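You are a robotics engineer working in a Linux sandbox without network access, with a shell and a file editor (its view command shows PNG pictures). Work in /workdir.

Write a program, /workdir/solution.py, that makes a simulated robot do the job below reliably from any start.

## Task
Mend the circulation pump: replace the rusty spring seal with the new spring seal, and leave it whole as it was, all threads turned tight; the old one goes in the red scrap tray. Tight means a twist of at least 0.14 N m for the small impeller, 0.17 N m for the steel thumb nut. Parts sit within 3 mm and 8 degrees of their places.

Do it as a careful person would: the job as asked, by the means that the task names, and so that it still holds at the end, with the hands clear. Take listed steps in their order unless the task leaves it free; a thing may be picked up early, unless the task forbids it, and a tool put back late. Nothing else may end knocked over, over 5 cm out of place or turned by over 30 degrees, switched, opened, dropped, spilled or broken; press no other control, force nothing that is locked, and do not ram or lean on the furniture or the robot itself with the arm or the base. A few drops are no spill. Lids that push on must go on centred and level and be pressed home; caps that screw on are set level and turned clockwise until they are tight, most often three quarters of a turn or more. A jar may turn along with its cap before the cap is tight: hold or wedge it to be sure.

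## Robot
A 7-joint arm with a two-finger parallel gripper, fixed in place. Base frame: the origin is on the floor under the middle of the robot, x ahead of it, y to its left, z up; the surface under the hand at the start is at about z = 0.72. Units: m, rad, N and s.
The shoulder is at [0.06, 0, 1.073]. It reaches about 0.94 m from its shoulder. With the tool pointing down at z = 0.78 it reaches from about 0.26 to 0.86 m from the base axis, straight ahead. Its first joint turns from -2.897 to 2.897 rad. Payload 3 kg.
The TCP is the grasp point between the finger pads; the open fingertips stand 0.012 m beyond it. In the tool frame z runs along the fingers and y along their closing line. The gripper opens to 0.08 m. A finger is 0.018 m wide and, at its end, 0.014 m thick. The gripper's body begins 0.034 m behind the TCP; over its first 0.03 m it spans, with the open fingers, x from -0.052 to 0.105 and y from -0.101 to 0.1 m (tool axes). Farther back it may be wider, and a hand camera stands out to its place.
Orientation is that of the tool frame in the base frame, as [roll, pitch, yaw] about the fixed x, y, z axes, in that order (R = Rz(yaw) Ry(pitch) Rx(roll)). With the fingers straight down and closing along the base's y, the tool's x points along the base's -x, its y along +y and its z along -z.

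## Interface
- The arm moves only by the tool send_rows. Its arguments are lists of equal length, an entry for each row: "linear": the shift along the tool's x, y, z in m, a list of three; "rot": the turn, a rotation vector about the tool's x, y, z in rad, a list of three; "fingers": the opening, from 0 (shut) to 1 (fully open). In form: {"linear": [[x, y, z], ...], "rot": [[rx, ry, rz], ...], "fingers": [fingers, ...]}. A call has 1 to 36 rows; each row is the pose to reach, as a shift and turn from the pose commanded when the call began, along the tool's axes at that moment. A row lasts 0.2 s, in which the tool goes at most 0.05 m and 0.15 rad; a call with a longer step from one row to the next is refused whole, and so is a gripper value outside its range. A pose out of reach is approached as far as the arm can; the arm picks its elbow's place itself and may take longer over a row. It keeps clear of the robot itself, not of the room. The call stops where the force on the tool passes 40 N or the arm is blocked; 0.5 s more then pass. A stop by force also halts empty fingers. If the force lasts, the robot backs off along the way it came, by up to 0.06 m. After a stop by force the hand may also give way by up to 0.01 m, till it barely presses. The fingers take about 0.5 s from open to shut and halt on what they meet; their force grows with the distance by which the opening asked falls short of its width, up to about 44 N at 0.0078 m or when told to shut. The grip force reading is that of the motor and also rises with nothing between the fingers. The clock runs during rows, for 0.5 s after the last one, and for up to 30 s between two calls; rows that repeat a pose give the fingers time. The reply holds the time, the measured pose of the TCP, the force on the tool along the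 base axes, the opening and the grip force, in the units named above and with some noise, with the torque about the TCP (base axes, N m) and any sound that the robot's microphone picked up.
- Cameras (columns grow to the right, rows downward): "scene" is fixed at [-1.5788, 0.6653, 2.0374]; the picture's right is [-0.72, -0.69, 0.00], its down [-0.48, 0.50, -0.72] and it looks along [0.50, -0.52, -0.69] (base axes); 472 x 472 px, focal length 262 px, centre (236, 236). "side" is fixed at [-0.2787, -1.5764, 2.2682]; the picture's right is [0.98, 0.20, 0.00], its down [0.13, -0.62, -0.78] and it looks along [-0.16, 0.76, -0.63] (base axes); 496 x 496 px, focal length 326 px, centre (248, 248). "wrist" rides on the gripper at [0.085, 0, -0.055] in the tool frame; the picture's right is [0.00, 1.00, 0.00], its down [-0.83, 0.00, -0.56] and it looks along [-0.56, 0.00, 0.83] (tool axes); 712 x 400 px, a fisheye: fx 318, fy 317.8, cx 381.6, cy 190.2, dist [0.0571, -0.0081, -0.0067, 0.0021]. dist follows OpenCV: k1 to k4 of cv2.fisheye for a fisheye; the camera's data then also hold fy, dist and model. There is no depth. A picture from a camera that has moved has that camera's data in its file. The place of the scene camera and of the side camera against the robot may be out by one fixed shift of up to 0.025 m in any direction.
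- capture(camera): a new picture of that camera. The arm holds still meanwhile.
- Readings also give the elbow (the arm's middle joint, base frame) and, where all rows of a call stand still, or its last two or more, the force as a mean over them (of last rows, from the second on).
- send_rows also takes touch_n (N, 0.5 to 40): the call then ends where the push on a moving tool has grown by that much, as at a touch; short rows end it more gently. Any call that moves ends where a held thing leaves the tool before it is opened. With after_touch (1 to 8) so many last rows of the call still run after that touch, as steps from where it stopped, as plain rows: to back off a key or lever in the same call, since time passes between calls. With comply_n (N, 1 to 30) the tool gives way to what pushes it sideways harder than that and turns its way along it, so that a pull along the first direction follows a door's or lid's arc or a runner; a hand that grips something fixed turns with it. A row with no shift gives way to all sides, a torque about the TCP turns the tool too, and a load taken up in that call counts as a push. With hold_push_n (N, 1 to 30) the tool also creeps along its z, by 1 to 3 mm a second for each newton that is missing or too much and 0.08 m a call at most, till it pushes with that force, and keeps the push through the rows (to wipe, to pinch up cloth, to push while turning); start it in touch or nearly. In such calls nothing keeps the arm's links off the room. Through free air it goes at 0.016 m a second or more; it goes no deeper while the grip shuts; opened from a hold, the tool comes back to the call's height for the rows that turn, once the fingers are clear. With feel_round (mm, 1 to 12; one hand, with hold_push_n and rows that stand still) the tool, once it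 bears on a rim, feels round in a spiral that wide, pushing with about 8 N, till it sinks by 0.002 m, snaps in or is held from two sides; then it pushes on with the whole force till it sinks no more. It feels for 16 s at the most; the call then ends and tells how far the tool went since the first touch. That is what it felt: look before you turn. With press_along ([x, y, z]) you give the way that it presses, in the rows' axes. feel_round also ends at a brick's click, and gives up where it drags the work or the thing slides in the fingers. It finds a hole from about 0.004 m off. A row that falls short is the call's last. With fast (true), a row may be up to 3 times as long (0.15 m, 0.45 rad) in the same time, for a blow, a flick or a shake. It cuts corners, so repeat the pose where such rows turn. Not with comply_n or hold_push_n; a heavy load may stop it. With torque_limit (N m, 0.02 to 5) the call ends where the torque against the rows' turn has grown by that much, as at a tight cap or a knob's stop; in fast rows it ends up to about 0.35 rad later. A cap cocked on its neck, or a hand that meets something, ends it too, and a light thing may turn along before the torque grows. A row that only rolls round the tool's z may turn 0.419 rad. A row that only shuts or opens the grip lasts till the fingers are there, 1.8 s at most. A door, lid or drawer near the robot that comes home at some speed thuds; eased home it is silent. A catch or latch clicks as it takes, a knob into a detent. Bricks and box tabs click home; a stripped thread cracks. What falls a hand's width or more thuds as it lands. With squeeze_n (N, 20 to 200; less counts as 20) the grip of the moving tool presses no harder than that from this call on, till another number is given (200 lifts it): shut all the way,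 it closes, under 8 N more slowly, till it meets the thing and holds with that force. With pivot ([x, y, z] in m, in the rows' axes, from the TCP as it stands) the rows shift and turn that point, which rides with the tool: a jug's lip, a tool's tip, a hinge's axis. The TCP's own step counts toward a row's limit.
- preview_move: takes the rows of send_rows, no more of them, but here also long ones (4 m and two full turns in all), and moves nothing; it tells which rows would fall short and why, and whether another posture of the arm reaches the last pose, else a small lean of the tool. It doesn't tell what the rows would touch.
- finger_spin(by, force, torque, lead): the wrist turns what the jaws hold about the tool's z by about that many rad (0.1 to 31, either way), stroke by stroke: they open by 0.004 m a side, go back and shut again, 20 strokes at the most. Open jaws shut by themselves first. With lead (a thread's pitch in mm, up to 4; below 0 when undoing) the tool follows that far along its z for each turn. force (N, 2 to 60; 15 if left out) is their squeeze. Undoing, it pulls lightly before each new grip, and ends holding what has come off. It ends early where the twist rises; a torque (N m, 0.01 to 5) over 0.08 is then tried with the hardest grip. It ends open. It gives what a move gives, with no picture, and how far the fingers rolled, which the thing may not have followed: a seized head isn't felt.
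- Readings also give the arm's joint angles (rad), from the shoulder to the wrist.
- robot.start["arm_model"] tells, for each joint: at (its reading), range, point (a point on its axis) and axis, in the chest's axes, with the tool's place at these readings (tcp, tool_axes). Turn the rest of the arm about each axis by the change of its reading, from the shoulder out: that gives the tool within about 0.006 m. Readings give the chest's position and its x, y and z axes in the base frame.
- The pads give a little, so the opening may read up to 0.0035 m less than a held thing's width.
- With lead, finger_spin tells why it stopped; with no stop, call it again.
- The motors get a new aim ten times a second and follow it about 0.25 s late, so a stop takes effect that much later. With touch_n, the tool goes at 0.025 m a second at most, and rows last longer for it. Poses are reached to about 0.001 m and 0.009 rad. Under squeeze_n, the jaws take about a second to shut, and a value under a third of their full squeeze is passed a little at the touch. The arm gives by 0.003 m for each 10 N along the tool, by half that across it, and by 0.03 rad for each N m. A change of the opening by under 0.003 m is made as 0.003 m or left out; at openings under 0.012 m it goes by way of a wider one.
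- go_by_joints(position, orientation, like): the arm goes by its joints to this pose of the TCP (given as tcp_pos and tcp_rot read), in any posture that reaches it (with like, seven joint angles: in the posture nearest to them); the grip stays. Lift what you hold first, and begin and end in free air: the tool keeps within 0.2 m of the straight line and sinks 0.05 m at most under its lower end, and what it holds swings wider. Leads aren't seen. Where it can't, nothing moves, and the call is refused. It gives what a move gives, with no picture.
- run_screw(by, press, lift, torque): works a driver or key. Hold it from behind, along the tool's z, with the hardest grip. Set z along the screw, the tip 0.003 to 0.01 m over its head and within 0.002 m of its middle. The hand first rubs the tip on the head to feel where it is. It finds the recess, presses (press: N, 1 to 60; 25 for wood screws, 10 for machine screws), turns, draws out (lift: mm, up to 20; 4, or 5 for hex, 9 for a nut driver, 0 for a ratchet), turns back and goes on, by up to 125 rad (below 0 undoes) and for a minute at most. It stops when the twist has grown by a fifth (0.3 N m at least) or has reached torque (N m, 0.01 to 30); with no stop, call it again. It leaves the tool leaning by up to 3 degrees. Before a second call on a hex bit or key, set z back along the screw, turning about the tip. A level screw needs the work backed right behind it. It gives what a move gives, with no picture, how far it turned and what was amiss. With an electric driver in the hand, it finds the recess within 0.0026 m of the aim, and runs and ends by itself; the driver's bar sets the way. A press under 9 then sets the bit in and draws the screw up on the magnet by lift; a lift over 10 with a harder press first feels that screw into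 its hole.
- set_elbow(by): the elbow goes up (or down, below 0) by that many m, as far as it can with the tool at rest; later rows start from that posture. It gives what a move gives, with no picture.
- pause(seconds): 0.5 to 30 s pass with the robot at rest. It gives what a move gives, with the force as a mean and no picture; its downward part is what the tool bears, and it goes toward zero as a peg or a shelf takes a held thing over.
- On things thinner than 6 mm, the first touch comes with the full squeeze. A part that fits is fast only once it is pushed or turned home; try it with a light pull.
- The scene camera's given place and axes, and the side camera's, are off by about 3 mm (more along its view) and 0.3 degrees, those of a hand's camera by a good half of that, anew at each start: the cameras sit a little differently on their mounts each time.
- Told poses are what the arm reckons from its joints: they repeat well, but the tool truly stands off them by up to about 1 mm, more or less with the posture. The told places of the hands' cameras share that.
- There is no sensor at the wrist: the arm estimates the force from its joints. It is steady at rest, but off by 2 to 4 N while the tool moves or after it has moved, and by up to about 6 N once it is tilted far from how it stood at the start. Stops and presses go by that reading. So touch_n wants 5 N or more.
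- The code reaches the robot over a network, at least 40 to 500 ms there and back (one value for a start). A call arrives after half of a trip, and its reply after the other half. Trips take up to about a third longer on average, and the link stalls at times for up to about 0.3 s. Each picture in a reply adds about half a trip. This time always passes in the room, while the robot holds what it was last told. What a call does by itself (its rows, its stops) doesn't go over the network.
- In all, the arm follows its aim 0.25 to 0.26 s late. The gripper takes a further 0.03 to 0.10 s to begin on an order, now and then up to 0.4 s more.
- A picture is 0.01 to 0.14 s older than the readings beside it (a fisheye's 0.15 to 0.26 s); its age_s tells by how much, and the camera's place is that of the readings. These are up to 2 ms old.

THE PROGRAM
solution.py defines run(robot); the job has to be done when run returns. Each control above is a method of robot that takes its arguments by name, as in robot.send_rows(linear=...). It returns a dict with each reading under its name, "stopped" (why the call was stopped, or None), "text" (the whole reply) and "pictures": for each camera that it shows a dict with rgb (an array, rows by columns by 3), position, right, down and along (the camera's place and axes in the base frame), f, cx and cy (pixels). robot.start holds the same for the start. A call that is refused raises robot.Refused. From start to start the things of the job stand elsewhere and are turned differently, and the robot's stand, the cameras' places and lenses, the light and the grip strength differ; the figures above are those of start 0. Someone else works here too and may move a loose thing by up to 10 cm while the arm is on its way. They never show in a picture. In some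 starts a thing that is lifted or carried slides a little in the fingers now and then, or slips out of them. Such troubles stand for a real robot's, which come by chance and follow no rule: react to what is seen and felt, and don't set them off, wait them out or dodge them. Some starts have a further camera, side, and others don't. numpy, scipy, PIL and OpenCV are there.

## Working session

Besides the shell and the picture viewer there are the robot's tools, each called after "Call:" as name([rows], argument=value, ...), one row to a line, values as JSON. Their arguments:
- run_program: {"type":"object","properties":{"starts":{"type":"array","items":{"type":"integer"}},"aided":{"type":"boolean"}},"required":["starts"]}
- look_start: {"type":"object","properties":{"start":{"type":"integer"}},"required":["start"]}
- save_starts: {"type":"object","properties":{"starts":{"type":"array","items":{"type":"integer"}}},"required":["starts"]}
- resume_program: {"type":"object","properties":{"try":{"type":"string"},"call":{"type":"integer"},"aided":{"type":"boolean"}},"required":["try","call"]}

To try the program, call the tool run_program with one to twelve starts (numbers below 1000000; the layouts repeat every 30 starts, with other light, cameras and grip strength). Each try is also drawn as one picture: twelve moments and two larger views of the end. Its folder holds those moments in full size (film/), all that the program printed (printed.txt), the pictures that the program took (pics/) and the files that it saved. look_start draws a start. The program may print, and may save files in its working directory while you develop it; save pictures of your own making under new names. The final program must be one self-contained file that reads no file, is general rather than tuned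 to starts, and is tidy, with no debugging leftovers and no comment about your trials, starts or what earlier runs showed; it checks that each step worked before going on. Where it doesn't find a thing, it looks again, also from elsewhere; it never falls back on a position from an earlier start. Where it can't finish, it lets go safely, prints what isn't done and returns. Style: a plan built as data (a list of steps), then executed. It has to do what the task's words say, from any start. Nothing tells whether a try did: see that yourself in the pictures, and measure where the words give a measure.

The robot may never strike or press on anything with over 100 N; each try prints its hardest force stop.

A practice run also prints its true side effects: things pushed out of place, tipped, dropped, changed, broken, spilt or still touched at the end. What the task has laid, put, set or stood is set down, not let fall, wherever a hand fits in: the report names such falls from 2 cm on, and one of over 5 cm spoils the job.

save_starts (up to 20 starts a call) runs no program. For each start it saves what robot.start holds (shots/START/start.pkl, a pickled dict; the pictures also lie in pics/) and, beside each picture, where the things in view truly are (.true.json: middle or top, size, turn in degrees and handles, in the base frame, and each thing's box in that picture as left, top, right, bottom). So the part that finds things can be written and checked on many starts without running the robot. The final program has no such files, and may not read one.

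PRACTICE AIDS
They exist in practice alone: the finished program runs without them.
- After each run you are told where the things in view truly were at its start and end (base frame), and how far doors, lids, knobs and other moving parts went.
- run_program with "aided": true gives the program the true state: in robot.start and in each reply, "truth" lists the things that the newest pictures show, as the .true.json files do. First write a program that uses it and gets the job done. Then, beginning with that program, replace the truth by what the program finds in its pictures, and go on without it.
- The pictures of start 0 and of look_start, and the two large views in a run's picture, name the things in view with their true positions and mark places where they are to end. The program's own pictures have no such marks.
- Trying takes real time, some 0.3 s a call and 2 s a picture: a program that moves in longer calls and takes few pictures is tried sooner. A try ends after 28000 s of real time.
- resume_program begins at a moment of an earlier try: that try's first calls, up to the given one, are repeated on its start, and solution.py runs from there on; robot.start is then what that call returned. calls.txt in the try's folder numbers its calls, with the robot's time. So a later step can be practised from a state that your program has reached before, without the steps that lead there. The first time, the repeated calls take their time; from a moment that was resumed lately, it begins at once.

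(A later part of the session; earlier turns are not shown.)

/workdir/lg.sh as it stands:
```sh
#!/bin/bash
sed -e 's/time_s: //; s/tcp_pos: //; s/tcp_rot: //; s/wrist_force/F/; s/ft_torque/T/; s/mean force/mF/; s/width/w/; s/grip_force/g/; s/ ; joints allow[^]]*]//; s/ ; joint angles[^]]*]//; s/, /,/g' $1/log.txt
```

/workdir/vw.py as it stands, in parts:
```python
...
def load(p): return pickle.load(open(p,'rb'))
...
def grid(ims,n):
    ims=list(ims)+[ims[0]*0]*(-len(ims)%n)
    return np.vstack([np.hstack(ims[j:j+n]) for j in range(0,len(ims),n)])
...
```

Call:
run_program(starts=[1,4,6,10,11,16,18,19,20,22,23,24], aided=true)

```text
start 1: the program ran to its end; ended at 119 s after 93 calls; force stops 0; side effects: none; picture: runs/016_start1/film.png
truly, at the start (base frame, m): new spring seal middle [0.299, 0.527, 0.728], turned 41.0 degrees; small pump housing middle [0.517, 0.418, 0.828], turned -45.0 degrees; steel thumb nut middle [0.561, 0.462, 0.847], turned -45.0 degrees; steel thumb nut middle [0.463, 0.431, 0.847], turned -45.0 degrees; steel thumb nut middle [0.53, 0.364, 0.847], turned -45.0 degrees; red scrap tray top [0.205, 0.721, 0.724], turned -45.0 degrees
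truly, at the end (base frame, m): new spring seal middle [0.302, 0.529, 0.728], turned 41.0 degrees; small pump housing middle [0.517, 0.418, 0.828], turned -45.0 degrees; red scrap tray top [0.205, 0.721, 0.724], turned -45.0 degrees; red scrap tray middle [0.205, 0.721, 0.735], turned -45.0 degrees; pump leaflet middle [0.617, 0.67, 0.853], turned -44.0 degrees

start 4: the program ran to its end; ended at 100 s after 93 calls; force stops 0; side effects: none; picture: runs/016_start4/film.png
truly, at the start (base frame, m): new spring seal middle [0.423, 0.546, 0.728], turned -180.0 degrees; small pump housing middle [0.588, 0.418, 0.828], turned -45.0 degrees; small impeller middle [0.59, 0.421, 0.823], turned -45.0 degrees; steel thumb nut middle [0.631, 0.462, 0.847], turned -45.0 degrees; steel thumb nut middle [0.533, 0.431, 0.847], turned -45.0 degrees; steel thumb nut middle [0.601, 0.364, 0.847], turned -45.0 degrees; red scrap tray top [0.452, 0.67, 0.724], turned -8.0 degrees
truly, at the end (base frame, m): new spring seal middle [0.423, 0.549, 0.728], turned -178.0 degrees; small pump housing middle [0.588, 0.418, 0.828], turned -45.0 degrees; small impeller middle [0.59, 0.421, 0.823], turned -45.0 degrees; steel thumb nut middle [0.631, 0.462, 0.847], turned -45.0 degrees; steel thumb nut middle [0.533, 0.431, 0.847], turned -45.0 degrees; steel thumb nut middle [0.601, 0.364, 0.847], turned -45.0 degrees; red scrap tray top [0.452, 0.67, 0.724], turned -8.0 degrees; red scrap tray middle [0.452, 0.67, 0.735], turned -8.0 degrees; pump leaflet middle [0.636, 0.761, 0.853], turned -45.0 degrees

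start 6: the program ran to its end; ended at 96 s after 93 calls; force stops 0; side effects: none; picture: runs/016_start6/film.png
truly, at the start (base frame, m): new spring seal middle [0.338, 0.415, 0.728], turned 102.0 degrees; small pump housing middle [0.553, 0.312, 0.828], turned -45.0 degrees; small impeller middle [0.555, 0.315, 0.823], turned -45.0 degrees; steel thumb nut middle [0.596, 0.356, 0.847], turned -45.0 degrees; steel thumb nut middle [0.498, 0.325, 0.847], turned -45.0 degrees; steel thumb nut middle [0.565, 0.258, 0.847], turned -45.0 degrees; red scrap tray top [0.468, 0.492, 0.724], turned 118.0 degrees; red scrap tray middle [0.468, 0.492, 0.735], turned 118.0 degrees
truly, at the end (base frame, m): new spring seal middle [0.339, 0.415, 0.728], turned 103.0 degrees; small pump housing middle [0.553, 0.312, 0.828], turned -45.0 degrees; small impeller middle [0.555, 0.315, 0.823], turned -45.0 degrees; steel thumb nut middle [0.596, 0.356, 0.847], turned -45.0 degrees; steel thumb nut middle [0.498, 0.325, 0.847], turned -45.0 degrees; steel thumb nut middle [0.565, 0.258, 0.847], turned -45.0 degrees; red scrap tray top [0.468, 0.492, 0.724], turned 118.0 degrees; red scrap tray middle [0.468, 0.492, 0.735], turned 118.0 degrees; pump leaflet middle [0.631, 0.631, 0.853], turned -46.0 degrees

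start 10: the program ran to its end; ended at 84 s after 93 calls; force stops 0; side effects: none; picture: runs/016_start10/film.png
truly, at the start (base frame, m): new spring seal middle [0.367, 0.522, 0.728], turned 87.0 degrees; small pump housing middle [0.482, 0.383, 0.828], turned -45.0 degrees; steel thumb nut middle [0.525, 0.426, 0.847], turned -45.0 degrees; steel thumb nut middle [0.427, 0.395, 0.847], turned -45.0 degrees; steel thumb nut middle [0.495, 0.328, 0.847], turned -45.0 degrees; red scrap tray top [0.261, 0.668, 0.724], turned -170.0 degrees
truly, at the end (base frame, m): new spring seal middle [0.367, 0.525, 0.728], turned 87.0 degrees; small pump housing middle [0.482, 0.383, 0.828], turned -45.0 degrees; red scrap tray top [0.261, 0.668, 0.724], turned -170.0 degrees; red scrap tray middle [0.261, 0.668, 0.735], turned -170.0 degrees; pump leaflet middle [0.522, 0.715, 0.853], turned -51.0 degrees

start 11: the program ran to its end; ended at 92 s after 93 calls; force stops 0; side effects: none; picture: runs/016_start11/film.png
truly, at the start (base frame, m): new spring seal middle [0.368, 0.42, 0.728], turned -12.0 degrees; small pump housing middle [0.553, 0.383, 0.828], turned -45.0 degrees; steel thumb nut middle [0.596, 0.426, 0.847], turned -45.0 degrees; steel thumb nut middle [0.498, 0.395, 0.847], turned -45.0 degrees; steel thumb nut middle [0.565, 0.328, 0.847], turned -45.0 degrees; red scrap tray top [0.393, 0.615, 0.724], turned -40.0 degrees; red scrap tray middle [0.393, 0.615, 0.735], turned -40.0 degrees
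truly, at the end (base frame, m): new spring seal middle [0.368, 0.42, 0.728], turned -15.0 degrees; small pump housing middle [0.553, 0.383, 0.828], turned -45.0 degrees; red scrap tray top [0.393, 0.615, 0.724], turned -40.0 degrees; red scrap tray middle [0.393, 0.615, 0.735], turned -40.0 degrees; pump leaflet middle [0.618, 0.701, 0.853], turned -45.0 degrees

start 16: the program ran to its end; ended at 114 s after 93 calls; force stops 0; side effects: none; picture: runs/016_start16/film.png
truly, at the start (base frame, m): new spring seal middle [0.475, 0.538, 0.728], turned 49.0 degrees; small pump housing middle [0.659, 0.418, 0.828], turned -45.0 degrees; steel thumb nut middle [0.702, 0.462, 0.847], turned -45.0 degrees; steel thumb nut middle [0.604, 0.431, 0.847], turned -45.0 degrees; steel thumb nut middle [0.671, 0.363, 0.847], turned -45.0 degrees; red scrap tray top [0.371, 0.653, 0.724], turned 91.0 degrees
truly, at the end (base frame, m): new spring seal middle [0.475, 0.54, 0.728], turned 50.0 degrees; small pump housing middle [0.659, 0.418, 0.828], turned -45.0 degrees; red scrap tray top [0.371, 0.653, 0.724], turned 91.0 degrees; red scrap tray middle [0.371, 0.653, 0.735], turned 91.0 degrees; pump leaflet middle [0.692, 0.773, 0.853], turned -45.0 degrees

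start 18: the program ran to its end; ended at 101 s after 90 calls; force stops 0; side effects: none; picture: runs/016_start18/film.png
truly, at the start (base frame, m): new spring seal middle [0.36, 0.473, 0.728], turned -115.0 degrees; small pump housing middle [0.553, 0.383, 0.828], turned -45.0 degrees; steel thumb nut middle [0.596, 0.426, 0.847], turned -45.0 degrees; steel thumb nut middle [0.498, 0.395, 0.847], turned -45.0 degrees; steel thumb nut middle [0.565, 0.328, 0.847], turned -45.0 degrees; red scrap tray top [0.387, 0.65, 0.724], turned -49.0 degrees
truly, at the end (base frame, m): new spring seal middle [0.372, 0.469, 0.728], turned -108.0 degrees; small pump housing middle [0.553, 0.383, 0.828], turned -45.0 degrees; red scrap tray top [0.387, 0.65, 0.724], turned -49.0 degrees; red scrap tray middle [0.387, 0.65, 0.735], turned -49.0 degrees; pump leaflet middle [0.605, 0.686, 0.853], turned -49.0 degrees
1 stopped in row 5: the held thing left the tool; the commanded pose is now the measured one

start 19: the program ran to its end; ended at 112 s after 93 calls; force stops 0; side effects: none; picture: runs/016_start19/film.png
truly, at the start (base frame, m): new spring seal middle [0.386, 0.36, 0.728], turned -136.0 degrees; small pump housing middle [0.588, 0.277, 0.828], turned -45.0 degrees; small impeller middle [0.59, 0.279, 0.823], turned -45.0 degrees; steel thumb nut middle [0.632, 0.32, 0.847], turned -45.0 degrees; steel thumb nut middle [0.533, 0.289, 0.847], turned -45.0 degrees; steel thumb nut middle [0.601, 0.222, 0.847], turned -45.0 degrees; red scrap tray top [0.276, 0.58, 0.724], turned -45.0 degrees
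truly, at the end (base frame, m): new spring seal middle [0.386, 0.362, 0.728], turned -136.0 degrees; small pump housing middle [0.588, 0.277, 0.828], turned -45.0 degrees; small impeller middle [0.59, 0.279, 0.823], turned -45.0 degrees; steel thumb nut middle [0.632, 0.32, 0.847], turned -45.0 degrees; steel thumb nut middle [0.533, 0.289, 0.847], turned -45.0 degrees; steel thumb nut middle [0.601, 0.222, 0.847], turned -45.0 degrees; red scrap tray top [0.276, 0.58, 0.724], turned -45.0 degrees; red scrap tray middle [0.276, 0.58, 0.735], turned -45.0 degrees; pump leaflet middle [0.65, 0.611, 0.853], turned -43.0 degrees

start 20: the program ran to its end; ended at 88 s after 91 calls; force stops 0; side effects: none; picture: runs/016_start20/film.png
truly, at the start (base frame, m): new spring seal middle [0.366, 0.478, 0.728], turned 20.0 degrees; small pump housing middle [0.623, 0.312, 0.828], turned -45.0 degrees; steel thumb nut middle [0.569, 0.325, 0.847], turned -45.0 degrees; steel thumb nut middle [0.636, 0.258, 0.847], turned -45.0 degrees; red scrap tray top [0.544, 0.458, 0.724], turned 63.0 degrees
truly, at the end (base frame, m): new spring seal middle [0.4, 0.418, 0.728], turned 36.0 degrees; small pump housing middle [0.623, 0.312, 0.828], turned -45.0 degrees; red scrap tray top [0.544, 0.458, 0.724], turned 63.0 degrees; red scrap tray middle [0.544, 0.458, 0.735], turned 63.0 degrees; pump leaflet middle [0.63, 0.674, 0.853], turned -44.0 degrees
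1 stopped in row 3: the held thing left the tool; the commanded pose is now the measured one

start 22: the program crashed; ended at 71 s after 74 calls; force stops 1, the hardest at 40 N; side effects: we scrap is still touched; picture: runs/016_start22/film.png
truly, at the start (base frame, m): new spring seal middle [0.43, 0.404, 0.728], turned 98.0 degrees; small pump housing middle [0.588, 0.277, 0.828], turned -45.0 degrees; steel thumb nut middle [0.632, 0.32, 0.847], turned -45.0 degrees; steel thumb nut middle [0.533, 0.289, 0.847], turned -45.0 degrees; steel thumb nut middle [0.601, 0.222, 0.847], turned -45.0 degrees; red scrap tray top [0.384, 0.566, 0.724], turned -51.0 degrees
truly, at the end (base frame, m): new spring seal middle [0.394, 0.467, 0.728], turned 64.0 degrees; small pump housing middle [0.588, 0.277, 0.828], turned -45.0 degrees; red scrap tray top [0.386, 0.569, 0.724], turned -50.0 degrees; red scrap tray middle [0.386, 0.569, 0.735], turned -50.0 degrees; pump leaflet middle [0.683, 0.524, 0.853], turned -42.0 degrees
1 stopped in row 5: the held thing left the tool; the commanded pose is now the measured one
Traceback (most recent call last):
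  File "solution.py", line 116, in run
    s = s2; a.move(at(s, 0.77), hold=1); a.move(at(s, 0.7365), hold=1); a.move(f=0.017/0.08); look('grip')
                                         ~~~~~~^^^^^^^^^^^^^^^^^^^^^^^
  File "solution.py", line 30, in move
    if rep['stopped'] and 'as was asked' not in rep['stopped']: raise RuntimeError(rep['stopped'])
                                                                ^^^^^^^^^^^^^^^^^^^^^^^^^^^^^^^^^^
RuntimeError: stopped in row 2: the force on the tool passed its limit at 40 N (the readings are from after the stop); the commanded pose is now the measured one

start 23: the program ran to its end; ended at 101 s after 93 calls; force stops 0; side effects: none; picture: runs/016_start23/film.png
truly, at the start (base frame, m): new spring seal middle [0.193, 0.602, 0.728], turned -154.0 degrees; small pump housing middle [0.517, 0.418, 0.828], turned -45.0 degrees; small impeller middle [0.52, 0.421, 0.823], turned -45.0 degrees; steel thumb nut middle [0.561, 0.462, 0.847], turned -45.0 degrees; steel thumb nut middle [0.463, 0.431, 0.847], turned -45.0 degrees; steel thumb nut middle [0.53, 0.364, 0.847], turned -45.0 degrees; red scrap tray top [0.329, 0.636, 0.724], turned -105.0 degrees
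truly, at the end (base frame, m): new spring seal middle [0.197, 0.6, 0.728], turned -162.0 degrees; small pump housing middle [0.517, 0.418, 0.828], turned -45.0 degrees; small impeller middle [0.52, 0.421, 0.823], turned -45.0 degrees; steel thumb nut middle [0.561, 0.462, 0.847], turned -45.0 degrees; steel thumb nut middle [0.463, 0.431, 0.847], turned -45.0 degrees; steel thumb nut middle [0.53, 0.364, 0.847], turned -45.0 degrees; red scrap tray top [0.329, 0.636, 0.724], turned -105.0 degrees; red scrap tray middle [0.329, 0.636, 0.735], turned -105.0 degrees; pump leaflet middle [0.499, 0.818, 0.853], turned -43.0 degrees

start 24: the program ran to its end; ended at 103 s after 93 calls; force stops 0; side effects: none; picture: runs/016_start24/film.png
truly, at the start (base frame, m): new spring seal middle [0.408, 0.409, 0.728], turned 59.0 degrees; small pump housing middle [0.588, 0.277, 0.828], turned -45.0 degrees; steel thumb nut middle [0.632, 0.32, 0.847], turned -45.0 degrees; steel thumb nut middle [0.533, 0.289, 0.847], turned -45.0 degrees; steel thumb nut middle [0.601, 0.222, 0.847], turned -45.0 degrees; red scrap tray top [0.477, 0.481, 0.724], turned -44.0 degrees
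truly, at the end (base frame, m): new spring seal middle [0.406, 0.416, 0.728], turned 55.0 degrees; small pump housing middle [0.588, 0.277, 0.828], turned -45.0 degrees; red scrap tray top [0.477, 0.481, 0.724], turned -44.0 degrees; red scrap tray middle [0.477, 0.481, 0.735], turned -44.0 degrees; pump leaflet middle [0.629, 0.597, 0.853], turned -47.0 degrees
```

```bash
cd /workdir; for s in 1 4 6 10 11 16 18 19 20 22 23 24; do echo "== $s"; grep '^##' runs/016_start$s/log.txt | awk '{printf "%s | ", $0} /back/{print ""}' | sed 's/## //g; s/ tilt / t/g; s/ yaw / y/g; s/ w 0.0[0-9]* g / g/g; s/\[0\.[0-9]*, 0\.[0-9]*, 0\.[0-9]*\]//g; s/\. */ /g; s/  */ /g' | cut -c1-260; done
```

```text
== 1
1 hover [ 0 0 73 ] t0 y41 0 g0 1 | 2 grip [0 0 9 ] t0 y41 0 g22 8 | 3 up [-1 0 9 ] t0 y41 0 g23 1 | 4 far [-0 -1 8 ] t0 y41 0 g23 3 | 5 back [0 0 9 ] t0 y41 0 g23 1 | 
6 hover [-1 -0 72 ] t0 y41 0 g0 1 | 7 grip [-0 -0 8 ] t0 y41 0 g23 6 | 8 up [-0 -0 9 ] t0 y41 0 g22 9 | 9 far [0 0 8 ] t0 y41 0 g23 2 | 10 back [-0 -0 8 ] t0 y41 0 g23 1 | 
11 hover [-1 -1 71 ] t0 y41 0 g0 0 | 12 grip [-1 -0 8 ] t0 y41 0 g23 1 | 13 up [-0 -0 9 ] t0 y41 0 g23 3 | 14 far [-1 0 8 ] t0 y41 0 g23 6 | 15 back [-1 -1 9 ] t0 y41 0 g23 4 | 
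16 hover [-1 1 72 ] t0 y41 0 g0 0 | 17 grip [-1 0 9 ] t0 y41 0 g22 6 | 18 up [-0 -0 8 ] t0 y41 0 g23 1 | 19 far [-0 -0 9 ] t0 y41 0 g23 4 | 20 back [-0 -1 10 ] t0 y41 0 g23 5 | 
21 hover [-1 0 71 ] t0 y41 0 g0 0 | 22 grip [-0 0 8 ] t0 y41 0 g23 3 | 23 up [-1 0 8 ] t0 y41 0 g23 1 | 24 far [-0 -0 9 ] t0 y41 0 g22 8 | 25 back [-0 0 8 ] t0 y41 0 g23 2 | 
== 4
1 hover [ 1 -1 73 ] t0 y-180 0 g0 1 | 2 grip [ 0 -0 9 ] t0 y-180 0 g27 9 | 3 up [-1 -0 8 ] t0 y-180 0 g28 3 | 4 far [-0 -1 8 ] t0 y-180 0 g27 7 | 5 back [0 0 9 ] t0 y-180 0 g28 8 | 
6 hover [-2 1 72 ] t0 y-180 0 g0 1 | 7 grip [-0 0 9 ] t0 y-180 0 g28 4 | 8 up [-0 -0 10 ] t0 y-178 0 g28 3 | 9 far [-0 -1 12 ] t0 y-178 0 g28 2 | 10 back [-1 -0 11 ] t0 y-178 0 g28 1 | 
11 hover [-1 -1 72 ] t0 y-178 0 g0 0 | 12 grip [-0 -0 8 ] t0 y-178 0 g28 4 | 13 up [-1 -1 8 ] t0 y-178 0 g28 3 | 14 far [-0 -1 9 ] t0 y-178 0 g28 7 | 15 back [-0 -0 10 ] t0 y-178 0 g28 7 | 
16 hover [ 0 1 72 ] t0 y-178 0 g0 1 | 17 grip [-0 0 9 ] t0 y-178 0 g28 3 | 18 up [-0 -0 8 ] t0 y-178 0 g28 5 | 19 far [-0 -1 8 ] t0 y-178 0 g28 3 | 20 back [ 0 -0 9 ] t0 y-178 0 g28 0 | 
21 hover [-0 3 72 ] t0 y-178 0 g0 0 | 22 grip [-1 0 9 ] t0 y-178 0 g28 9 | 23 up [-1 -1 9 ] t0 y-178 0 g28 2 | 24 far [-1 -0 9 ] t0 y-178 0 g28 3 | 25 back [-1 -0 8 ] t0 y-178 0 g27 7 | 
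== 6
1 hover [-0 -0 72 ] t0 y102 0 g0 1 | 2 grip [-0 -0 8 ] t0 y102 0 g25 5 | 3 up [0 0 9 ] t0 y102 0 g25 6 | 4 far [ 1 -2 8 ] t0 y102 0 g25 6 | 5 back [0 0 8 ] t0 y102 0 g25 3 | 
6 hover [-1 0 72 ] t0 y102 0 g0 1 | 7 grip [-0 0 8 ] t0 y102 0 g25 0 | 8 up [-1 -0 8 ] t0 y102 0 g25 7 | 9 far [-0 0 8 ] t0 y102 0 g25 1 | 10 back [-1 0 9 ] t0 y102 0 g24 6 | 
11 hover [-1 -1 72 ] t0 y102 0 g0 0 | 12 grip [-1 0 9 ] t0 y102 0 g25 8 | 13 up [-0 0 8 ] t0 y102 0 g25 4 | 14 far [-1 1 9 ] t0 y102 0 g25 1 | 15 back [-1 0 9 ] t0 y102 0 g24 9 | 
16 hover [-0 0 71 ] t0 y102 0 g0 1 | 17 grip [-0 1 9 ] t0 y103 0 g25 3 | 18 up [-0 -1 8 ] t0 y103 0 g25 0 | 19 far [ 0 -0 9 ] t0 y103 0 g25 6 | 20 back [1 0 9 ] t0 y103 0 g25 4 | 
21 hover [-0 0 72 ] t0 y103 0 g0 2 | 22 grip [-0 -0 8 ] t0 y103 0 g25 1 | 23 up [-0 -0 8 ] t0 y103 0 g25 3 | 24 far [-0 -0 8 ] t0 y103 0 g25 5 | 25 back [-1 0 8 ] t0 y103 0 g25 8 | 
== 10
1 hover [-0 -0 72 ] t0 y87 0 g0 0 | 2 grip [-1 0 8 ] t0 y87 0 g26 2 | 3 up [-1 -0 8 ] t0 y87 0 g26 6 | 4 far [-1 -1 8 ] t0 y87 0 g26 1 | 5 back [-1 0 8 ] t0 y87 0 g26 0 | 
6 hover [-1 1 72 ] t0 y87 0 g0 1 | 7 grip [-0 1 9 ] t0 y88 0 g26 3 | 8 up [-0 1 8 ] t0 y88 0 g25 7 | 9 far [-0 0 9 ] t0 y88 0 g26 0 | 10 back [ 1 -0 10 ] t0 y88 0 g25 8 | 
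11 hover [-0 0 72 ] t0 y88 0 g0 0 | 12 grip [-0 0 9 ] t0 y88 0 g26 4 | 13 up [-1 -0 8 ] t0 y88 0 g26 1 | 14 far [-1 0 11 ] t0 y88 0 g25 9 | 15 back [-1 -0 11 ] t0 y88 0 g26 5 | 
16 hover [-1 -0 72 ] t0 y88 0 g0 0 | 17 grip [-1 0 8 ] t0 y88 0 g26 5 | 18 up [-1 1 8 ] t0 y88 0 g27 1 | 19 far [-1 -1 9 ] t0 y88 0 g26 2 | 20 back [-1 0 11 ] t0 y87 0 g26 4 | 
21 hover [-1 -0 72 ] t0 y87 0 g0 0 | 22 grip [-1 0 8 ] t0 y87 0 g26 3 | 23 up [-1 -0 9 ] t0 y87 0 g26 0 | 24 far [-1 -1 8 ] t0 y87 0 g25 8 | 25 back [-1 1 8 ] t0 y87 0 g25 7 | 
== 11
1 hover [ 1 0 73 ] t0 y-12 0 g0 1 | 2 grip [ 0 -1 9 ] t0 y-12 0 g20 2 | 3 up [-1 -1 8 ] t0 y-12 0 g20 6 | 4 far [ 1 -1 9 ] t0 y-12 0 g21 0 | 5 back [-0 -0 9 ] t0 y-12 0 g20 6 | 
6 hover [-0 -0 71 ] t0 y-12 0 g0 0 | 7 grip [ 0 -1 9 ] t0 y-12 0 g20 7 | 8 up [-1 -1 8 ] t0 y-12 0 g21 0 | 9 far [ 0 -1 9 ] t0 y-14 0 g20 8 | 10 back [-0 -1 9 ] t0 y-14 0 g20 4 | 
11 hover [-0 -4 72 ] t0 y-14 0 g0 2 | 12 grip [ 0 -1 8 ] t1 y-15 0 g21 5 | 13 up [ 0 -1 8 ] t1 y-15 0 g20 9 | 14 far [-0 -0 8 ] t1 y-15 0 g20 7 | 15 back [-0 -1 8 ] t1 y-15 0 g20 8 | 
16 hover [ 0 4 72 ] t0 y-15 0 g0 0 | 17 grip [0 0 8 ] t0 y-15 0 g21 0 | 18 up [ 0 -0 9 ] t0 y-15 0 g20 8 | 19 far [ 1 -1 9 ] t0 y-15 0 g21 2 | 20 back [ 1 -1 9 ] t0 y-15 0 g21 2 | 
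21 hover [ 1 -0 72 ] t0 y-15 0 g0 1 | 22 grip [ 0 -0 9 ] t0 y-15 0 g21 1 | 23 up [-0 -1 9 ] t0 y-15 0 g21 2 | 24 far [ 1 -0 8 ] t0 y-15 0 g20 1 | 25 back [-0 -0 8 ] t0 y-15 0 g20 1 | 
== 16
1 hover [ 0 -1 71 ] t0 y49 0 g0 1 | 2 grip [0 1 9 ] t0 y50 0 g26 0 | 3 up [0 1 8 ] t0 y50 0 g25 9 | 4 far [ 0 -0 8 ] t0 y50 0 g26 7 | 5 back [ 0 -0 9 ] t0 y50 0 g26 4 | 
6 hover [-0 0 72 ] t0 y50 0 g0 0 | 7 grip [1 0 9 ] t0 y50 0 g26 6 | 8 up [0 1 8 ] t0 y50 0 g26 4 | 9 far [1 0 8 ] t0 y50 0 g26 0 | 10 back [1 0 8 ] t0 y50 0 g25 9 | 
11 hover [-0 1 72 ] t0 y50 0 g0 0 | 12 grip [ 0 -0 9 ] t0 y50 0 g26 0 | 13 up [0 0 8 ] t0 y50 0 g26 1 | 14 far [ 1 -0 9 ] t0 y50 0 g26 1 | 15 back [ 0 -0 9 ] t0 y50 0 g26 2 | 
16 hover [ 0 0 71 ] t0 y50 0 g0 0 | 17 grip [-0 0 8 ] t0 y50 0 g26 4 | 18 up [-0 0 8 ] t0 y50 0 g26 4 | 19 far [-0 -1 8 ] t0 y50 0 g26 0 | 20 back [-0 -0 9 ] t0 y50 0 g25 6 | 
21 hover [-0 0 72 ] t0 y50 0 g0 1 | 22 grip [-0 -0 9 ] t0 y50 0 g26 1 | 23 up [-0 0 8 ] t0 y50 0 g25 9 | 24 far [ 0 -1 9 ] t0 y50 0 g25 9 | 25 back [ 1 -0 10 ] t0 y50 0 g26 5 | 
== 18
1 hover [-0 -0 73 ] t0 y-115 0 g0 0 | 2 grip [-0 -0 9 ] t0 y-115 0 g41 1 | 3 up [0 0 8 ] t0 y-115 0 g41 1 | 4 far [-0 -0 9 ] t0 y-115 0 g40 2 | 5 back [ 0 -0 9 ] t0 y-115 0 g40 7 | 
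6 hover [-0 -0 72 ] t0 y-115 0 g0 1 | 7 grip [1 0 8 ] t0 y-115 0 g40 8 | 8 up [0 1 9 ] t0 y-115 0 g40 7 | 9 far [ 0 -0 8 ] t0 y-115 0 g40 8 | stopped in row 5: the held thing left the tool; the commanded pose is now the measured one | 10 lost [ -4 -14 192 ] t0
16 hover [-2 -0 72 ] t0 y-108 0 g0 0 | 17 grip [0 0 8 ] t0 y-108 0 g40 6 | 18 up [ 0 -0 8 ] t0 y-108 0 g40 8 | 19 far [-0 0 8 ] t0 y-108 0 g41 1 | 20 back [0 0 7 ] t0 y-108 0 g41 2 | 
21 hover [ 0 3 72 ] t0 y-108 0 g0 0 | 22 grip [-1 1 9 ] t0 y-108 0 g40 7 | 23 up [-1 0 9 ] t0 y-108 0 g40 7 | 24 far [-1 -0 9 ] t0 y-108 0 g41 3 | 25 back [-0 0 9 ] t0 y-108 0 g41 0 | 
== 19
1 hover [ 0 -0 73 ] t0 y-136 0 g0 1 | 2 grip [1 0 9 ] t0 y-136 0 g21 6 | 3 up [2 1 8 ] t0 y-136 0 g21 5 | 4 far [2 0 8 ] t0 y-136 0 g21 6 | 5 back [2 0 9 ] t0 y-136 0 g21 7 | 
6 hover [ 1 0 71 ] t0 y-136 0 g0 1 | 7 grip [ 1 -0 9 ] t0 y-136 0 g21 8 | 8 up [-0 0 9 ] t0 y-136 0 g21 8 | 9 far [ 0 -0 9 ] t0 y-136 0 g21 7 | 10 back [1 0 9 ] t0 y-136 0 g22 0 | 
11 hover [ 0 0 72 ] t0 y-136 0 g0 2 | 12 grip [-0 0 9 ] t0 y-136 0 g21 3 | 13 up [-0 -0 9 ] t0 y-136 0 g21 5 | 14 far [1 0 8 ] t0 y-136 0 g21 7 | 15 back [-0 -0 8 ] t0 y-136 0 g21 8 | 
16 hover [-0 -0 72 ] t0 y-136 0 g0 2 | 17 grip [-1 0 8 ] t0 y-136 0 g24 7 | 18 up [-1 0 8 ] t0 y-136 0 g24 7 | 19 far [-0 -0 9 ] t0 y-136 0 g24 9 | 20 back [-1 0 8 ] t0 y-136 0 g24 8 | 
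21 hover [-2 -1 72 ] t0 y-136 0 g0 0 | 22 grip [-1 0 8 ] t0 y-136 0 g21 6 | 23 up [-0 1 9 ] t0 y-136 0 g22 6 | 24 far [-1 -1 7 ] t0 y-136 0 g22 3 | 25 back [0 1 8 ] t0 y-136 0 g21 4 | 
== 20
1 hover [ 0 -1 73 ] t0 y20 0 g0 0 | 2 grip [-0 -0 9 ] t0 y20 0 g26 3 | 3 up [-0 0 8 ] t0 y20 0 g25 6 | 4 far [-0 -1 8 ] t0 y20 0 g25 7 | 5 back [-0 -0 8 ] t0 y20 0 g25 3 | 
6 hover [-0 -1 72 ] t0 y20 0 g0 0 | 7 grip [-1 -0 9 ] t0 y20 0 g25 0 | 8 up [-1 0 8 ] t0 y20 0 g25 6 | 9 far [-1 -1 10 ] t0 y20 0 g25 6 | stopped in row 3: the held thing left the tool; the commanded pose is now the measured one | 10 lost [ -3 1 192 ] t0 y18 0
16 hover [ 20 -63 72 ] t0 y33 0 g0 2 | 17 grip [ 0 -0 9 ] t0 y33 0 g25 6 | 18 up [-1 -0 9 ] t0 y33 0 g25 7 | 19 far [ 0 -0 9 ] t0 y33 0 g25 9 | 20 back [ 1 -0 8 ] t0 y33 0 g25 7 | 
21 hover [-1 -0 72 ] t0 y33 0 g0 1 | 22 grip [-0 -1 9 ] t0 y33 0 g25 4 | 23 up [ 0 -0 14 ] t2 y36 0 g24 3 | 24 far [-0 -1 14 ] t2 y36 0 g24 6 | 25 back [ 0 0 14 ] t2 y36 0 g24 5 | 
== 22
1 hover [ 0 1 72 ] t0 y98 0 g0 1 | 2 grip [0 0 8 ] t0 y98 0 g24 3 | 3 up [0 0 8 ] t0 y98 0 g25 4 | 4 far [ 0 -0 8 ] t0 y98 0 g24 4 | 5 back [-0 -0 9 ] t0 y98 0 g24 8 | 
6 hover [-0 -2 71 ] t0 y98 0 g0 1 | 7 grip [ 0 -0 8 ] t0 y98 0 g24 4 | 8 up [0 0 8 ] t0 y98 0 g24 4 | stopped in row 5: the held thing left the tool; the commanded pose is now the measured one | 9 lost [ 6 257 193 ] t0 y64 0 g0 1 | 10 hover [ 1 -0 72 ] t0 y64 
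15 hover [-1 -4 72 ] t0 y64 0 g0 0 | 16 grip [0 0 9 ] t0 y64 0 g24 3 | 17 up [-0 0 9 ] t0 y64 0 g24 5 | 18 far [ 1 -0 9 ] t0 y64 0 g24 1 | 19 back [-0 -0 9 ] t0 y64 0 g24 2 | 
20 hover [ 1 0 72 ] t0 y64 0 g0 0 | 
== 23
1 hover [ 1 0 71 ] t0 y-154 0 g0 1 | 2 grip [ 1 -1 8 ] t0 y-154 0 g30 8 | 3 up [-0 -0 7 ] t0 y-154 0 g31 3 | 4 far [0 1 7 ] t0 y-154 0 g31 7 | 5 back [1 0 8 ] t0 y-154 0 g31 3 | 
6 hover [-2 -1 72 ] t0 y-154 0 g0 1 | 7 grip [-1 -0 8 ] t0 y-154 0 g31 2 | 8 up [-1 0 8 ] t0 y-154 0 g31 5 | 9 far [-0 -0 8 ] t0 y-155 0 g31 6 | 10 back [-1 -1 9 ] t0 y-159 0 g30 8 | 
11 hover [ 0 1 71 ] t0 y-159 0 g0 0 | 12 grip [-0 0 8 ] t0 y-159 0 g31 3 | 13 up [-1 0 8 ] t0 y-159 0 g31 3 | 14 far [-1 -0 9 ] t0 y-159 0 g31 1 | 15 back [ 0 -0 9 ] t0 y-159 0 g31 3 | 
16 hover [-1 -3 72 ] t0 y-159 0 g0 0 | 17 grip [0 0 8 ] t0 y-160 0 g31 2 | 18 up [-1 0 9 ] t1 y-162 0 g31 0 | 19 far [0 0 9 ] t1 y-162 0 g30 2 | 20 back [ 0 -0 9 ] t0 y-162 0 g30 8 | 
21 hover [-0 0 72 ] t0 y-162 0 g0 1 | 22 grip [0 0 9 ] t0 y-162 0 g31 0 | 23 up [ 0 -0 7 ] t0 y-162 0 g31 6 | 24 far [-0 1 9 ] t0 y-162 0 g31 4 | 25 back [0 0 8 ] t0 y-162 0 g31 0 | 
== 24
1 hover [ 0 -0 72 ] t0 y59 0 g0 0 | 2 grip [0 1 9 ] t0 y58 0 g20 0 | 3 up [1 2 9 ] t0 y58 0 g19 9 | 4 far [0 1 9 ] t0 y58 0 g19 0 | 5 back [0 1 8 ] t0 y58 0 g19 8 | 
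6 hover [-2 1 72 ] t0 y58 0 g0 1 | 7 grip [-0 1 8 ] t0 y57 0 g19 7 | 8 up [-0 1 8 ] t0 y57 0 g20 0 | 9 far [0 2 8 ] t0 y57 0 g19 8 | 10 back [-0 1 7 ] t0 y57 0 g19 8 | 
11 hover [-1 1 72 ] t0 y57 0 g0 0 | 12 grip [-0 1 8 ] t0 y56 0 g19 5 | 13 up [1 1 9 ] t0 y56 0 g19 5 | 14 far [-0 1 8 ] t0 y56 0 g20 1 | 15 back [-0 1 8 ] t0 y56 0 g19 8 | 
16 hover [-0 2 72 ] t0 y56 0 g0 1 | 17 grip [-1 2 9 ] t0 y55 0 g19 9 | 18 up [-1 1 8 ] t0 y55 0 g20 3 | 19 far [-2 1 8 ] t0 y55 0 g20 5 | 20 back [-1 2 8 ] t0 y55 0 g20 5 | 
21 hover [-2 1 72 ] t0 y55 0 g0 1 | 22 grip [-0 1 8 ] t0 y55 0 g20 3 | 23 up [-1 1 9 ] t0 y55 0 g19 7 | 24 far [-0 1 9 ] t0 y55 0 g19 9 | 25 back [-0 2 8 ] t0 y55 0 g19 3 | 
```

```bash
cd /workdir; for s in 18 20 22; do echo "== $s"; ./lg.sh runs/016_start$s | cut -c1-215 | sed 's/ ; F: .* ; w:/ w/' | awk '/## 7 grip/{f=1} f{print; n++} n>34{exit}' | grep -v '^move.*g: 0\.[0-9]$' | head -24; done; grep '^##' runs/016_start20/log.txt | tail -12;  grep '^##' runs/016_start22/log.txt | tail -12
```

```text
== 18
## 7 grip [1. 0. 8.] tilt 0 yaw -115.0 w 0.0221 g 40.8 [0.359,0.473,0.728]
move | 33.6 ; [0.3596,0.4727,0.9205] ; [3.14,-0.001,-2.353] w 0.0221 ; g: 40.7
## 8 up [0. 1. 9.] tilt 0 yaw -115.0 w 0.0221 g 40.7 [0.359,0.473,0.912]
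move | 35.6 ; [0.555,0.3855,0.9205] ; [3.14,0.0,-2.353] w 0.0221 ; g: 40.8
## 9 far [ 0. -0.  8.] tilt 0 yaw -115.0 w 0.0221 g 40.8 [0.555,0.385,0.912]
move | 37.7 ; [0.3594,0.4729,0.9204] ; [-3.137,0.003,-2.359] w 0.0173 ; g: 0.1 ; heard: thud ; stopped in row 5: the held thing left the tool; the commanded pose is now t
## stopped in row 5: the held thing left the tool; the commanded pose is now the measured one
## 10 lost [ -4. -14. 192.] tilt 0 yaw -108.0 w 0.0403 g 0.1 [0.373,0.466,0.728]
## 11 hover [ 1. -0. 72.] tilt 0 yaw -108.0 w 0.0403 g 0.0 [0.373,0.466,0.728]
move | 46.5 ; [0.3733,0.4657,0.7367] ; [-3.138,0.003,-2.358] w 0.0218 ; g: 40.7
## 12 grip [-1. -0.  9.] tilt 0 yaw -108.0 w 0.0218 g 40.7 [0.374,0.466,0.728]
move | 48.6 ; [0.3725,0.4658,0.9196] ; [-3.138,0.001,-2.358] w 0.0218 ; g: 40.5
## 13 up [-0. -0.  9.] tilt 0 yaw -108.0 w 0.0218 g 40.5 [0.373,0.466,0.911]
move | 50.7 ; [0.5552,0.3861,0.9202] ; [-3.14,0.003,-2.358] w 0.0218 ; g: 40.7
## 14 far [0. 0. 9.] tilt 0 yaw -108.0 w 0.0218 g 40.7 [0.555,0.386,0.911]
move | 52.8 ; [0.3733,0.466,0.92] ; [-3.138,0.003,-2.358] w 0.0218 ; g: 40.9
move | 54.3 ; [0.3735,0.4661,0.7602] ; [-3.14,0.005,-2.358] w 0.0218 ; g: 40.6
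## 15 back [0. 0. 9.] tilt 0 yaw -108.0 w 0.0218 g 40.6 [0.373,0.466,0.751]
move | 55.6 ; [0.3734,0.4658,0.76] ; [-3.138,0.003,-2.358] w 0.0218 ; g: 41.0
move | 56.5 ; [0.3734,0.466,0.7409] ; [-3.14,0.003,-2.358] w 0.0218 ; g: 40.9
setdown | 58.9 ; [0.3735,0.4663,0.7366] ; [-3.138,0.003,-2.358] w 0.0218 ; g: 40.6 ; stopped in row 7: the force on the tool changed by as much as was asked; the commande
## 16 hover [-2. -0. 72.] tilt 0 yaw -108.0 w 0.0398 g 0.0 [0.374,0.467,0.728]
move | 66.3 ; [0.3732,0.4669,0.736] ; [-3.138,0.003,-2.358] w 0.0218 ; g: 40.6
## 17 grip [0. 0. 8.] tilt 0 yaw -108.0 w 0.0218 g 40.6 [0.373,0.467,0.728]
== 20
## 7 grip [-1. -0.  9.] tilt 0 yaw 20.0 w 0.0221 g 25.0 [0.366,0.478,0.728]
move | 28.1 ; [0.3655,0.4769,0.9195] ; [3.14,-0.002,-2.356] w 0.0221 ; g: 25.6
## 8 up [-1.  0.  8.] tilt 0 yaw 20.0 w 0.0221 g 25.6 [0.366,0.478,0.911]
move | 30.2 ; [0.626,0.3142,0.9206] ; [3.138,0.0,-2.356] w 0.0221 ; g: 25.6
## 9 far [-1. -1. 10.] tilt 0 yaw 20.0 w 0.0221 g 25.6 [0.627,0.314,0.911]
move | 32.2 ; [0.3652,0.4776,0.9204] ; [3.14,0.0,-2.356] w 0.0221 ; g: 25.3
move | 33.4 ; [0.3652,0.4779,0.8299] ; [3.14,-0.002,-2.356] w 0.0162 ; g: 0.0 ; heard: thud ; stopped in row 3: the held thing left the tool; the commanded pose is now th
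## stopped in row 3: the held thing left the tool; the commanded pose is now the measured one
## 10 lost [ -3.   1. 192.] tilt 0 yaw 18.0 w 0.0402 g 0.1 [0.366,0.48,0.728]
## 11 hover [ 0. -0. 72.] tilt 0 yaw 18.0 w 0.0402 g 0.0 [0.366,0.48,0.728]
## 12 grip [ 21. -63.   8.] tilt 0 yaw 33.0 w 0.0173 g 0.2 [0.396,0.421,0.728]
## 13 up [ 20. -63. 192.] tilt 0 yaw 33.0 w 0.0173 g 0.1 [0.396,0.421,0.728]
## 14 far [ 87. 238. 193.] tilt 0 yaw 33.0 w 0.0173 g 0.0 [0.396,0.421,0.728]
## 15 back [ 21. -63.  32.] tilt 0 yaw 33.0 w 0.0173 g 0.1 [0.396,0.421,0.728]
setdown | 51.8 ; [0.3662,0.4796,0.7348] ; [3.139,-0.002,-2.356] w 0.0173 ; g: 0.0
## 16 hover [ 20. -63.  72.] tilt 0 yaw 33.0 w 0.0402 g 0.2 [0.396,0.421,0.728]
move | 58.2 ; [0.3961,0.4213,0.7366] ; [3.139,-0.002,-2.356] w 0.0221 ; g: 25.6
== 22
## 7 grip [ 0. -0.  8.] tilt 0 yaw 98.0 w 0.0223 g 24.4 [0.431,0.404,0.728]
move | 27.1 ; [0.4304,0.4038,0.9192] ; [3.14,-0.004,-2.355] w 0.0223 ; g: 24.4
## 8 up [0. 0. 8.] tilt 0 yaw 98.0 w 0.0223 g 24.4 [0.43,0.404,0.911]
move | 28.7 ; [0.5762,0.2903,0.92] ; [3.138,0.002,-2.36] w 0.0173 ; g: 0.0 ; heard: thud ; stopped in row 5: the held thing left the tool; the commanded pose is now th
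## stopped in row 5: the held thing left the tool; the commanded pose is now the measured one
## 9 lost [  6. 257. 193.] tilt 0 yaw 64.0 w 0.0403 g 0.1 [0.391,0.469,0.728]
## 10 hover [ 1. -0. 72.] tilt 0 yaw 64.0 w 0.0403 g 0.0 [0.391,0.469,0.728]
move | 36.6 ; [0.3908,0.4685,0.7364] ; [3.14,0.002,-2.362] w 0.0223 ; g: 24.4
## 11 grip [-0.  0.  8.] tilt 0 yaw 64.0 w 0.0223 g 24.4 [0.391,0.469,0.728]
move | 38.2 ; [0.3903,0.4691,0.9196] ; [3.14,0.002,-2.362] w 0.0223 ; g: 24.2
## 12 up [-1.  0.  9.] tilt 0 yaw 64.0 w 0.0223 g 24.2 [0.391,0.47,0.911]
move | 40.1 ; [0.5905,0.2793,0.9205] ; [3.14,0.002,-2.362] w 0.0223 ; g: 24.0
## 13 far [-1.  0.  9.] tilt 0 yaw 64.0 w 0.0223 g 24.0 [0.591,0.28,0.912]
move | 42.7 ; [0.3919,0.4682,0.9196] ; [3.135,0.004,-2.356] w 0.0223 ; g: 24.4
move | 45.0 ; [0.3909,0.4685,0.7609] ; [3.135,0.004,-2.356] w 0.0223 ; g: 24.0
## 14 back [-0.  0.  9.] tilt 0 yaw 64.0 w 0.0223 g 24.0 [0.391,0.469,0.752]
move | 45.9 ; [0.391,0.4685,0.7608] ; [3.135,0.004,-2.356] w 0.0223 ; g: 24.3
move | 46.6 ; [0.3915,0.4688,0.741] ; [3.135,0.005,-2.356] w 0.0223 ; g: 24.4
setdown | 48.6 ; [0.3911,0.4694,0.7364] ; [3.135,0.005,-2.356] w 0.0223 ; g: 24.4
## 15 hover [-1. -4. 72.] tilt 0 yaw 64.0 w 0.0403 g 0.0 [0.394,0.467,0.728]
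move | 54.2 ; [0.3943,0.4671,0.7372] ; [3.135,0.005,-2.356] w 0.0223 ; g: 24.3
## 16 grip [0. 0. 9.] tilt 0 yaw 64.0 w 0.0223 g 24.3 [0.394,0.467,0.728]
move | 55.9 ; [0.394,0.4669,0.9199] ; [3.135,0.004,-2.358] w 0.0223 ; g: 24.5
## 17 up [-0.  0.  9.] tilt 0 yaw 64.0 w 0.0223 g 24.5 [0.394,0.467,0.911]
## 14 far [ 87. 238. 193.] tilt 0 yaw 33.0 w 0.0173 g 0.0 [0.396, 0.421, 0.728]
## 15 back [ 21. -63.  32.] tilt 0 yaw 33.0 w 0.0173 g 0.1 [0.396, 0.421, 0.728]
## 16 hover [ 20. -63.  72.] tilt 0 yaw 33.0 w 0.0402 g 0.2 [0.396, 0.421, 0.728]
## 17 grip [ 0. -0.  9.] tilt 0 yaw 33.0 w 0.0221 g 25.6 [0.396, 0.421, 0.728]
## 18 up [-1. -0.  9.] tilt 0 yaw 33.0 w 0.0221 g 25.7 [0.396, 0.421, 0.911]
## 19 far [ 0. -0.  9.] tilt 0 yaw 33.0 w 0.0221 g 25.9 [0.626, 0.314, 0.912]
## 20 back [ 1. -0.  8.] tilt 0 yaw 33.0 w 0.0221 g 25.7 [0.396, 0.421, 0.751]
## 21 hover [-1. -0. 72.] tilt 0 yaw 33.0 w 0.0402 g 0.1 [0.397, 0.421, 0.728]
## 22 grip [-0. -1.  9.] tilt 0 yaw 33.0 w 0.0221 g 25.4 [0.398, 0.42, 0.728]
## 23 up [ 0. -0. 14.] tilt 2 yaw 36.0 w 0.0219 g 24.3 [0.397, 0.421, 0.907]
## 24 far [-0. -1. 14.] tilt 2 yaw 36.0 w 0.0219 g 24.6 [0.627, 0.314, 0.907]
## 25 back [ 0.  0. 14.] tilt 2 yaw 36.0 w 0.0219 g 24.5 [0.397, 0.421, 0.746]
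## 9 lost [  6. 257. 193.] tilt 0 yaw 64.0 w 0.0403 g 0.1 [0.391, 0.469, 0.728]
## 10 hover [ 1. -0. 72.] tilt 0 yaw 64.0 w 0.0403 g 0.0 [0.391, 0.469, 0.728]
## 11 grip [-0.  0.  8.] tilt 0 yaw 64.0 w 0.0223 g 24.4 [0.391, 0.469, 0.728]
## 12 up [-1.  0.  9.] tilt 0 yaw 64.0 w 0.0223 g 24.2 [0.391, 0.47, 0.911]
## 13 far [-1.  0.  9.] tilt 0 yaw 64.0 w 0.0223 g 24.0 [0.591, 0.28, 0.912]
## 14 back [-0.  0.  9.] tilt 0 yaw 64.0 w 0.0223 g 24.0 [0.391, 0.469, 0.752]
## 15 hover [-1. -4. 72.] tilt 0 yaw 64.0 w 0.0403 g 0.0 [0.394, 0.467, 0.728]
## 16 grip [0. 0. 9.] tilt 0 yaw 64.0 w 0.0223 g 24.3 [0.394, 0.467, 0.728]
## 17 up [-0.  0.  9.] tilt 0 yaw 64.0 w 0.0223 g 24.5 [0.394, 0.467, 0.911]
## 18 far [ 1. -0.  9.] tilt 0 yaw 64.0 w 0.0223 g 24.1 [0.59, 0.279, 0.912]
## 19 back [-0. -0.  9.] tilt 0 yaw 64.0 w 0.0223 g 24.2 [0.395, 0.467, 0.751]
## 20 hover [ 1.  0. 72.] tilt 0 yaw 64.0 w 0.0403 g 0.0 [0.394, 0.467, 0.728]
```

```bash
cd /workdir; python3 -c "
from vw import *
ims=[]
for n in ('016_start22/p08','016_start22/p09','016_start18/p10','016_start20/p23','016_start20/p22','016_start22/p20'):
    p=load(f'runs/{n}.pkl'); im=p['rgb'][::-1,::-1,::-1].copy(); cv2.putText(im,n+' '+str(np.round(p['tcp_pos'],3)),(60,390),0,.6,(0,0,255),2); ims.append(im)
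cv2.imwrite('v/a.png',grid(ims,2))
"; grep -n "" runs/016_start22/calls.txt | sed -n 28,36p | cut -c1-200; ./lg.sh runs/016_start22 | tail -3 | cut -c1-300
```

```text
28:28 27.1 s send_rows
29:29 27.1 s capture
30:30 28.7 s send_rows
31:31 29.6 s send_rows
32:32 30.4 s send_rows
33:33 30.4 s capture
34:34 32.4 s send_rows
35:35 33.6 s send_rows
36:36 33.7 s capture
## 20 hover [ 1.  0. 72.] tilt 0 yaw 64.0 w 0.0403 g 0.0 [0.394,0.467,0.728]
move | 70.2 ; [0.3947,0.4675,0.7704] ; [3.14,0.004,-2.36] ; F: [-0.7,2.0,0.6] ; T: [-0.24,0.01,-0.01] ; w: 0.0403 ; g: 0.1
move | 71.1 ; [0.3965,0.4689,0.762] ; [3.134,0.012,-2.361] ; F: [-1.0,0.4,3.8] ; T: [-0.03,-0.08,-0.07] ; w: 0.0403 ; g: 0.1 ; stops so far: 1,the hardest at 40 N ; stopped in row 2: the force on the tool passed its limit at 40 N (the readings are from after the stop); the commanded pose is now the 
```

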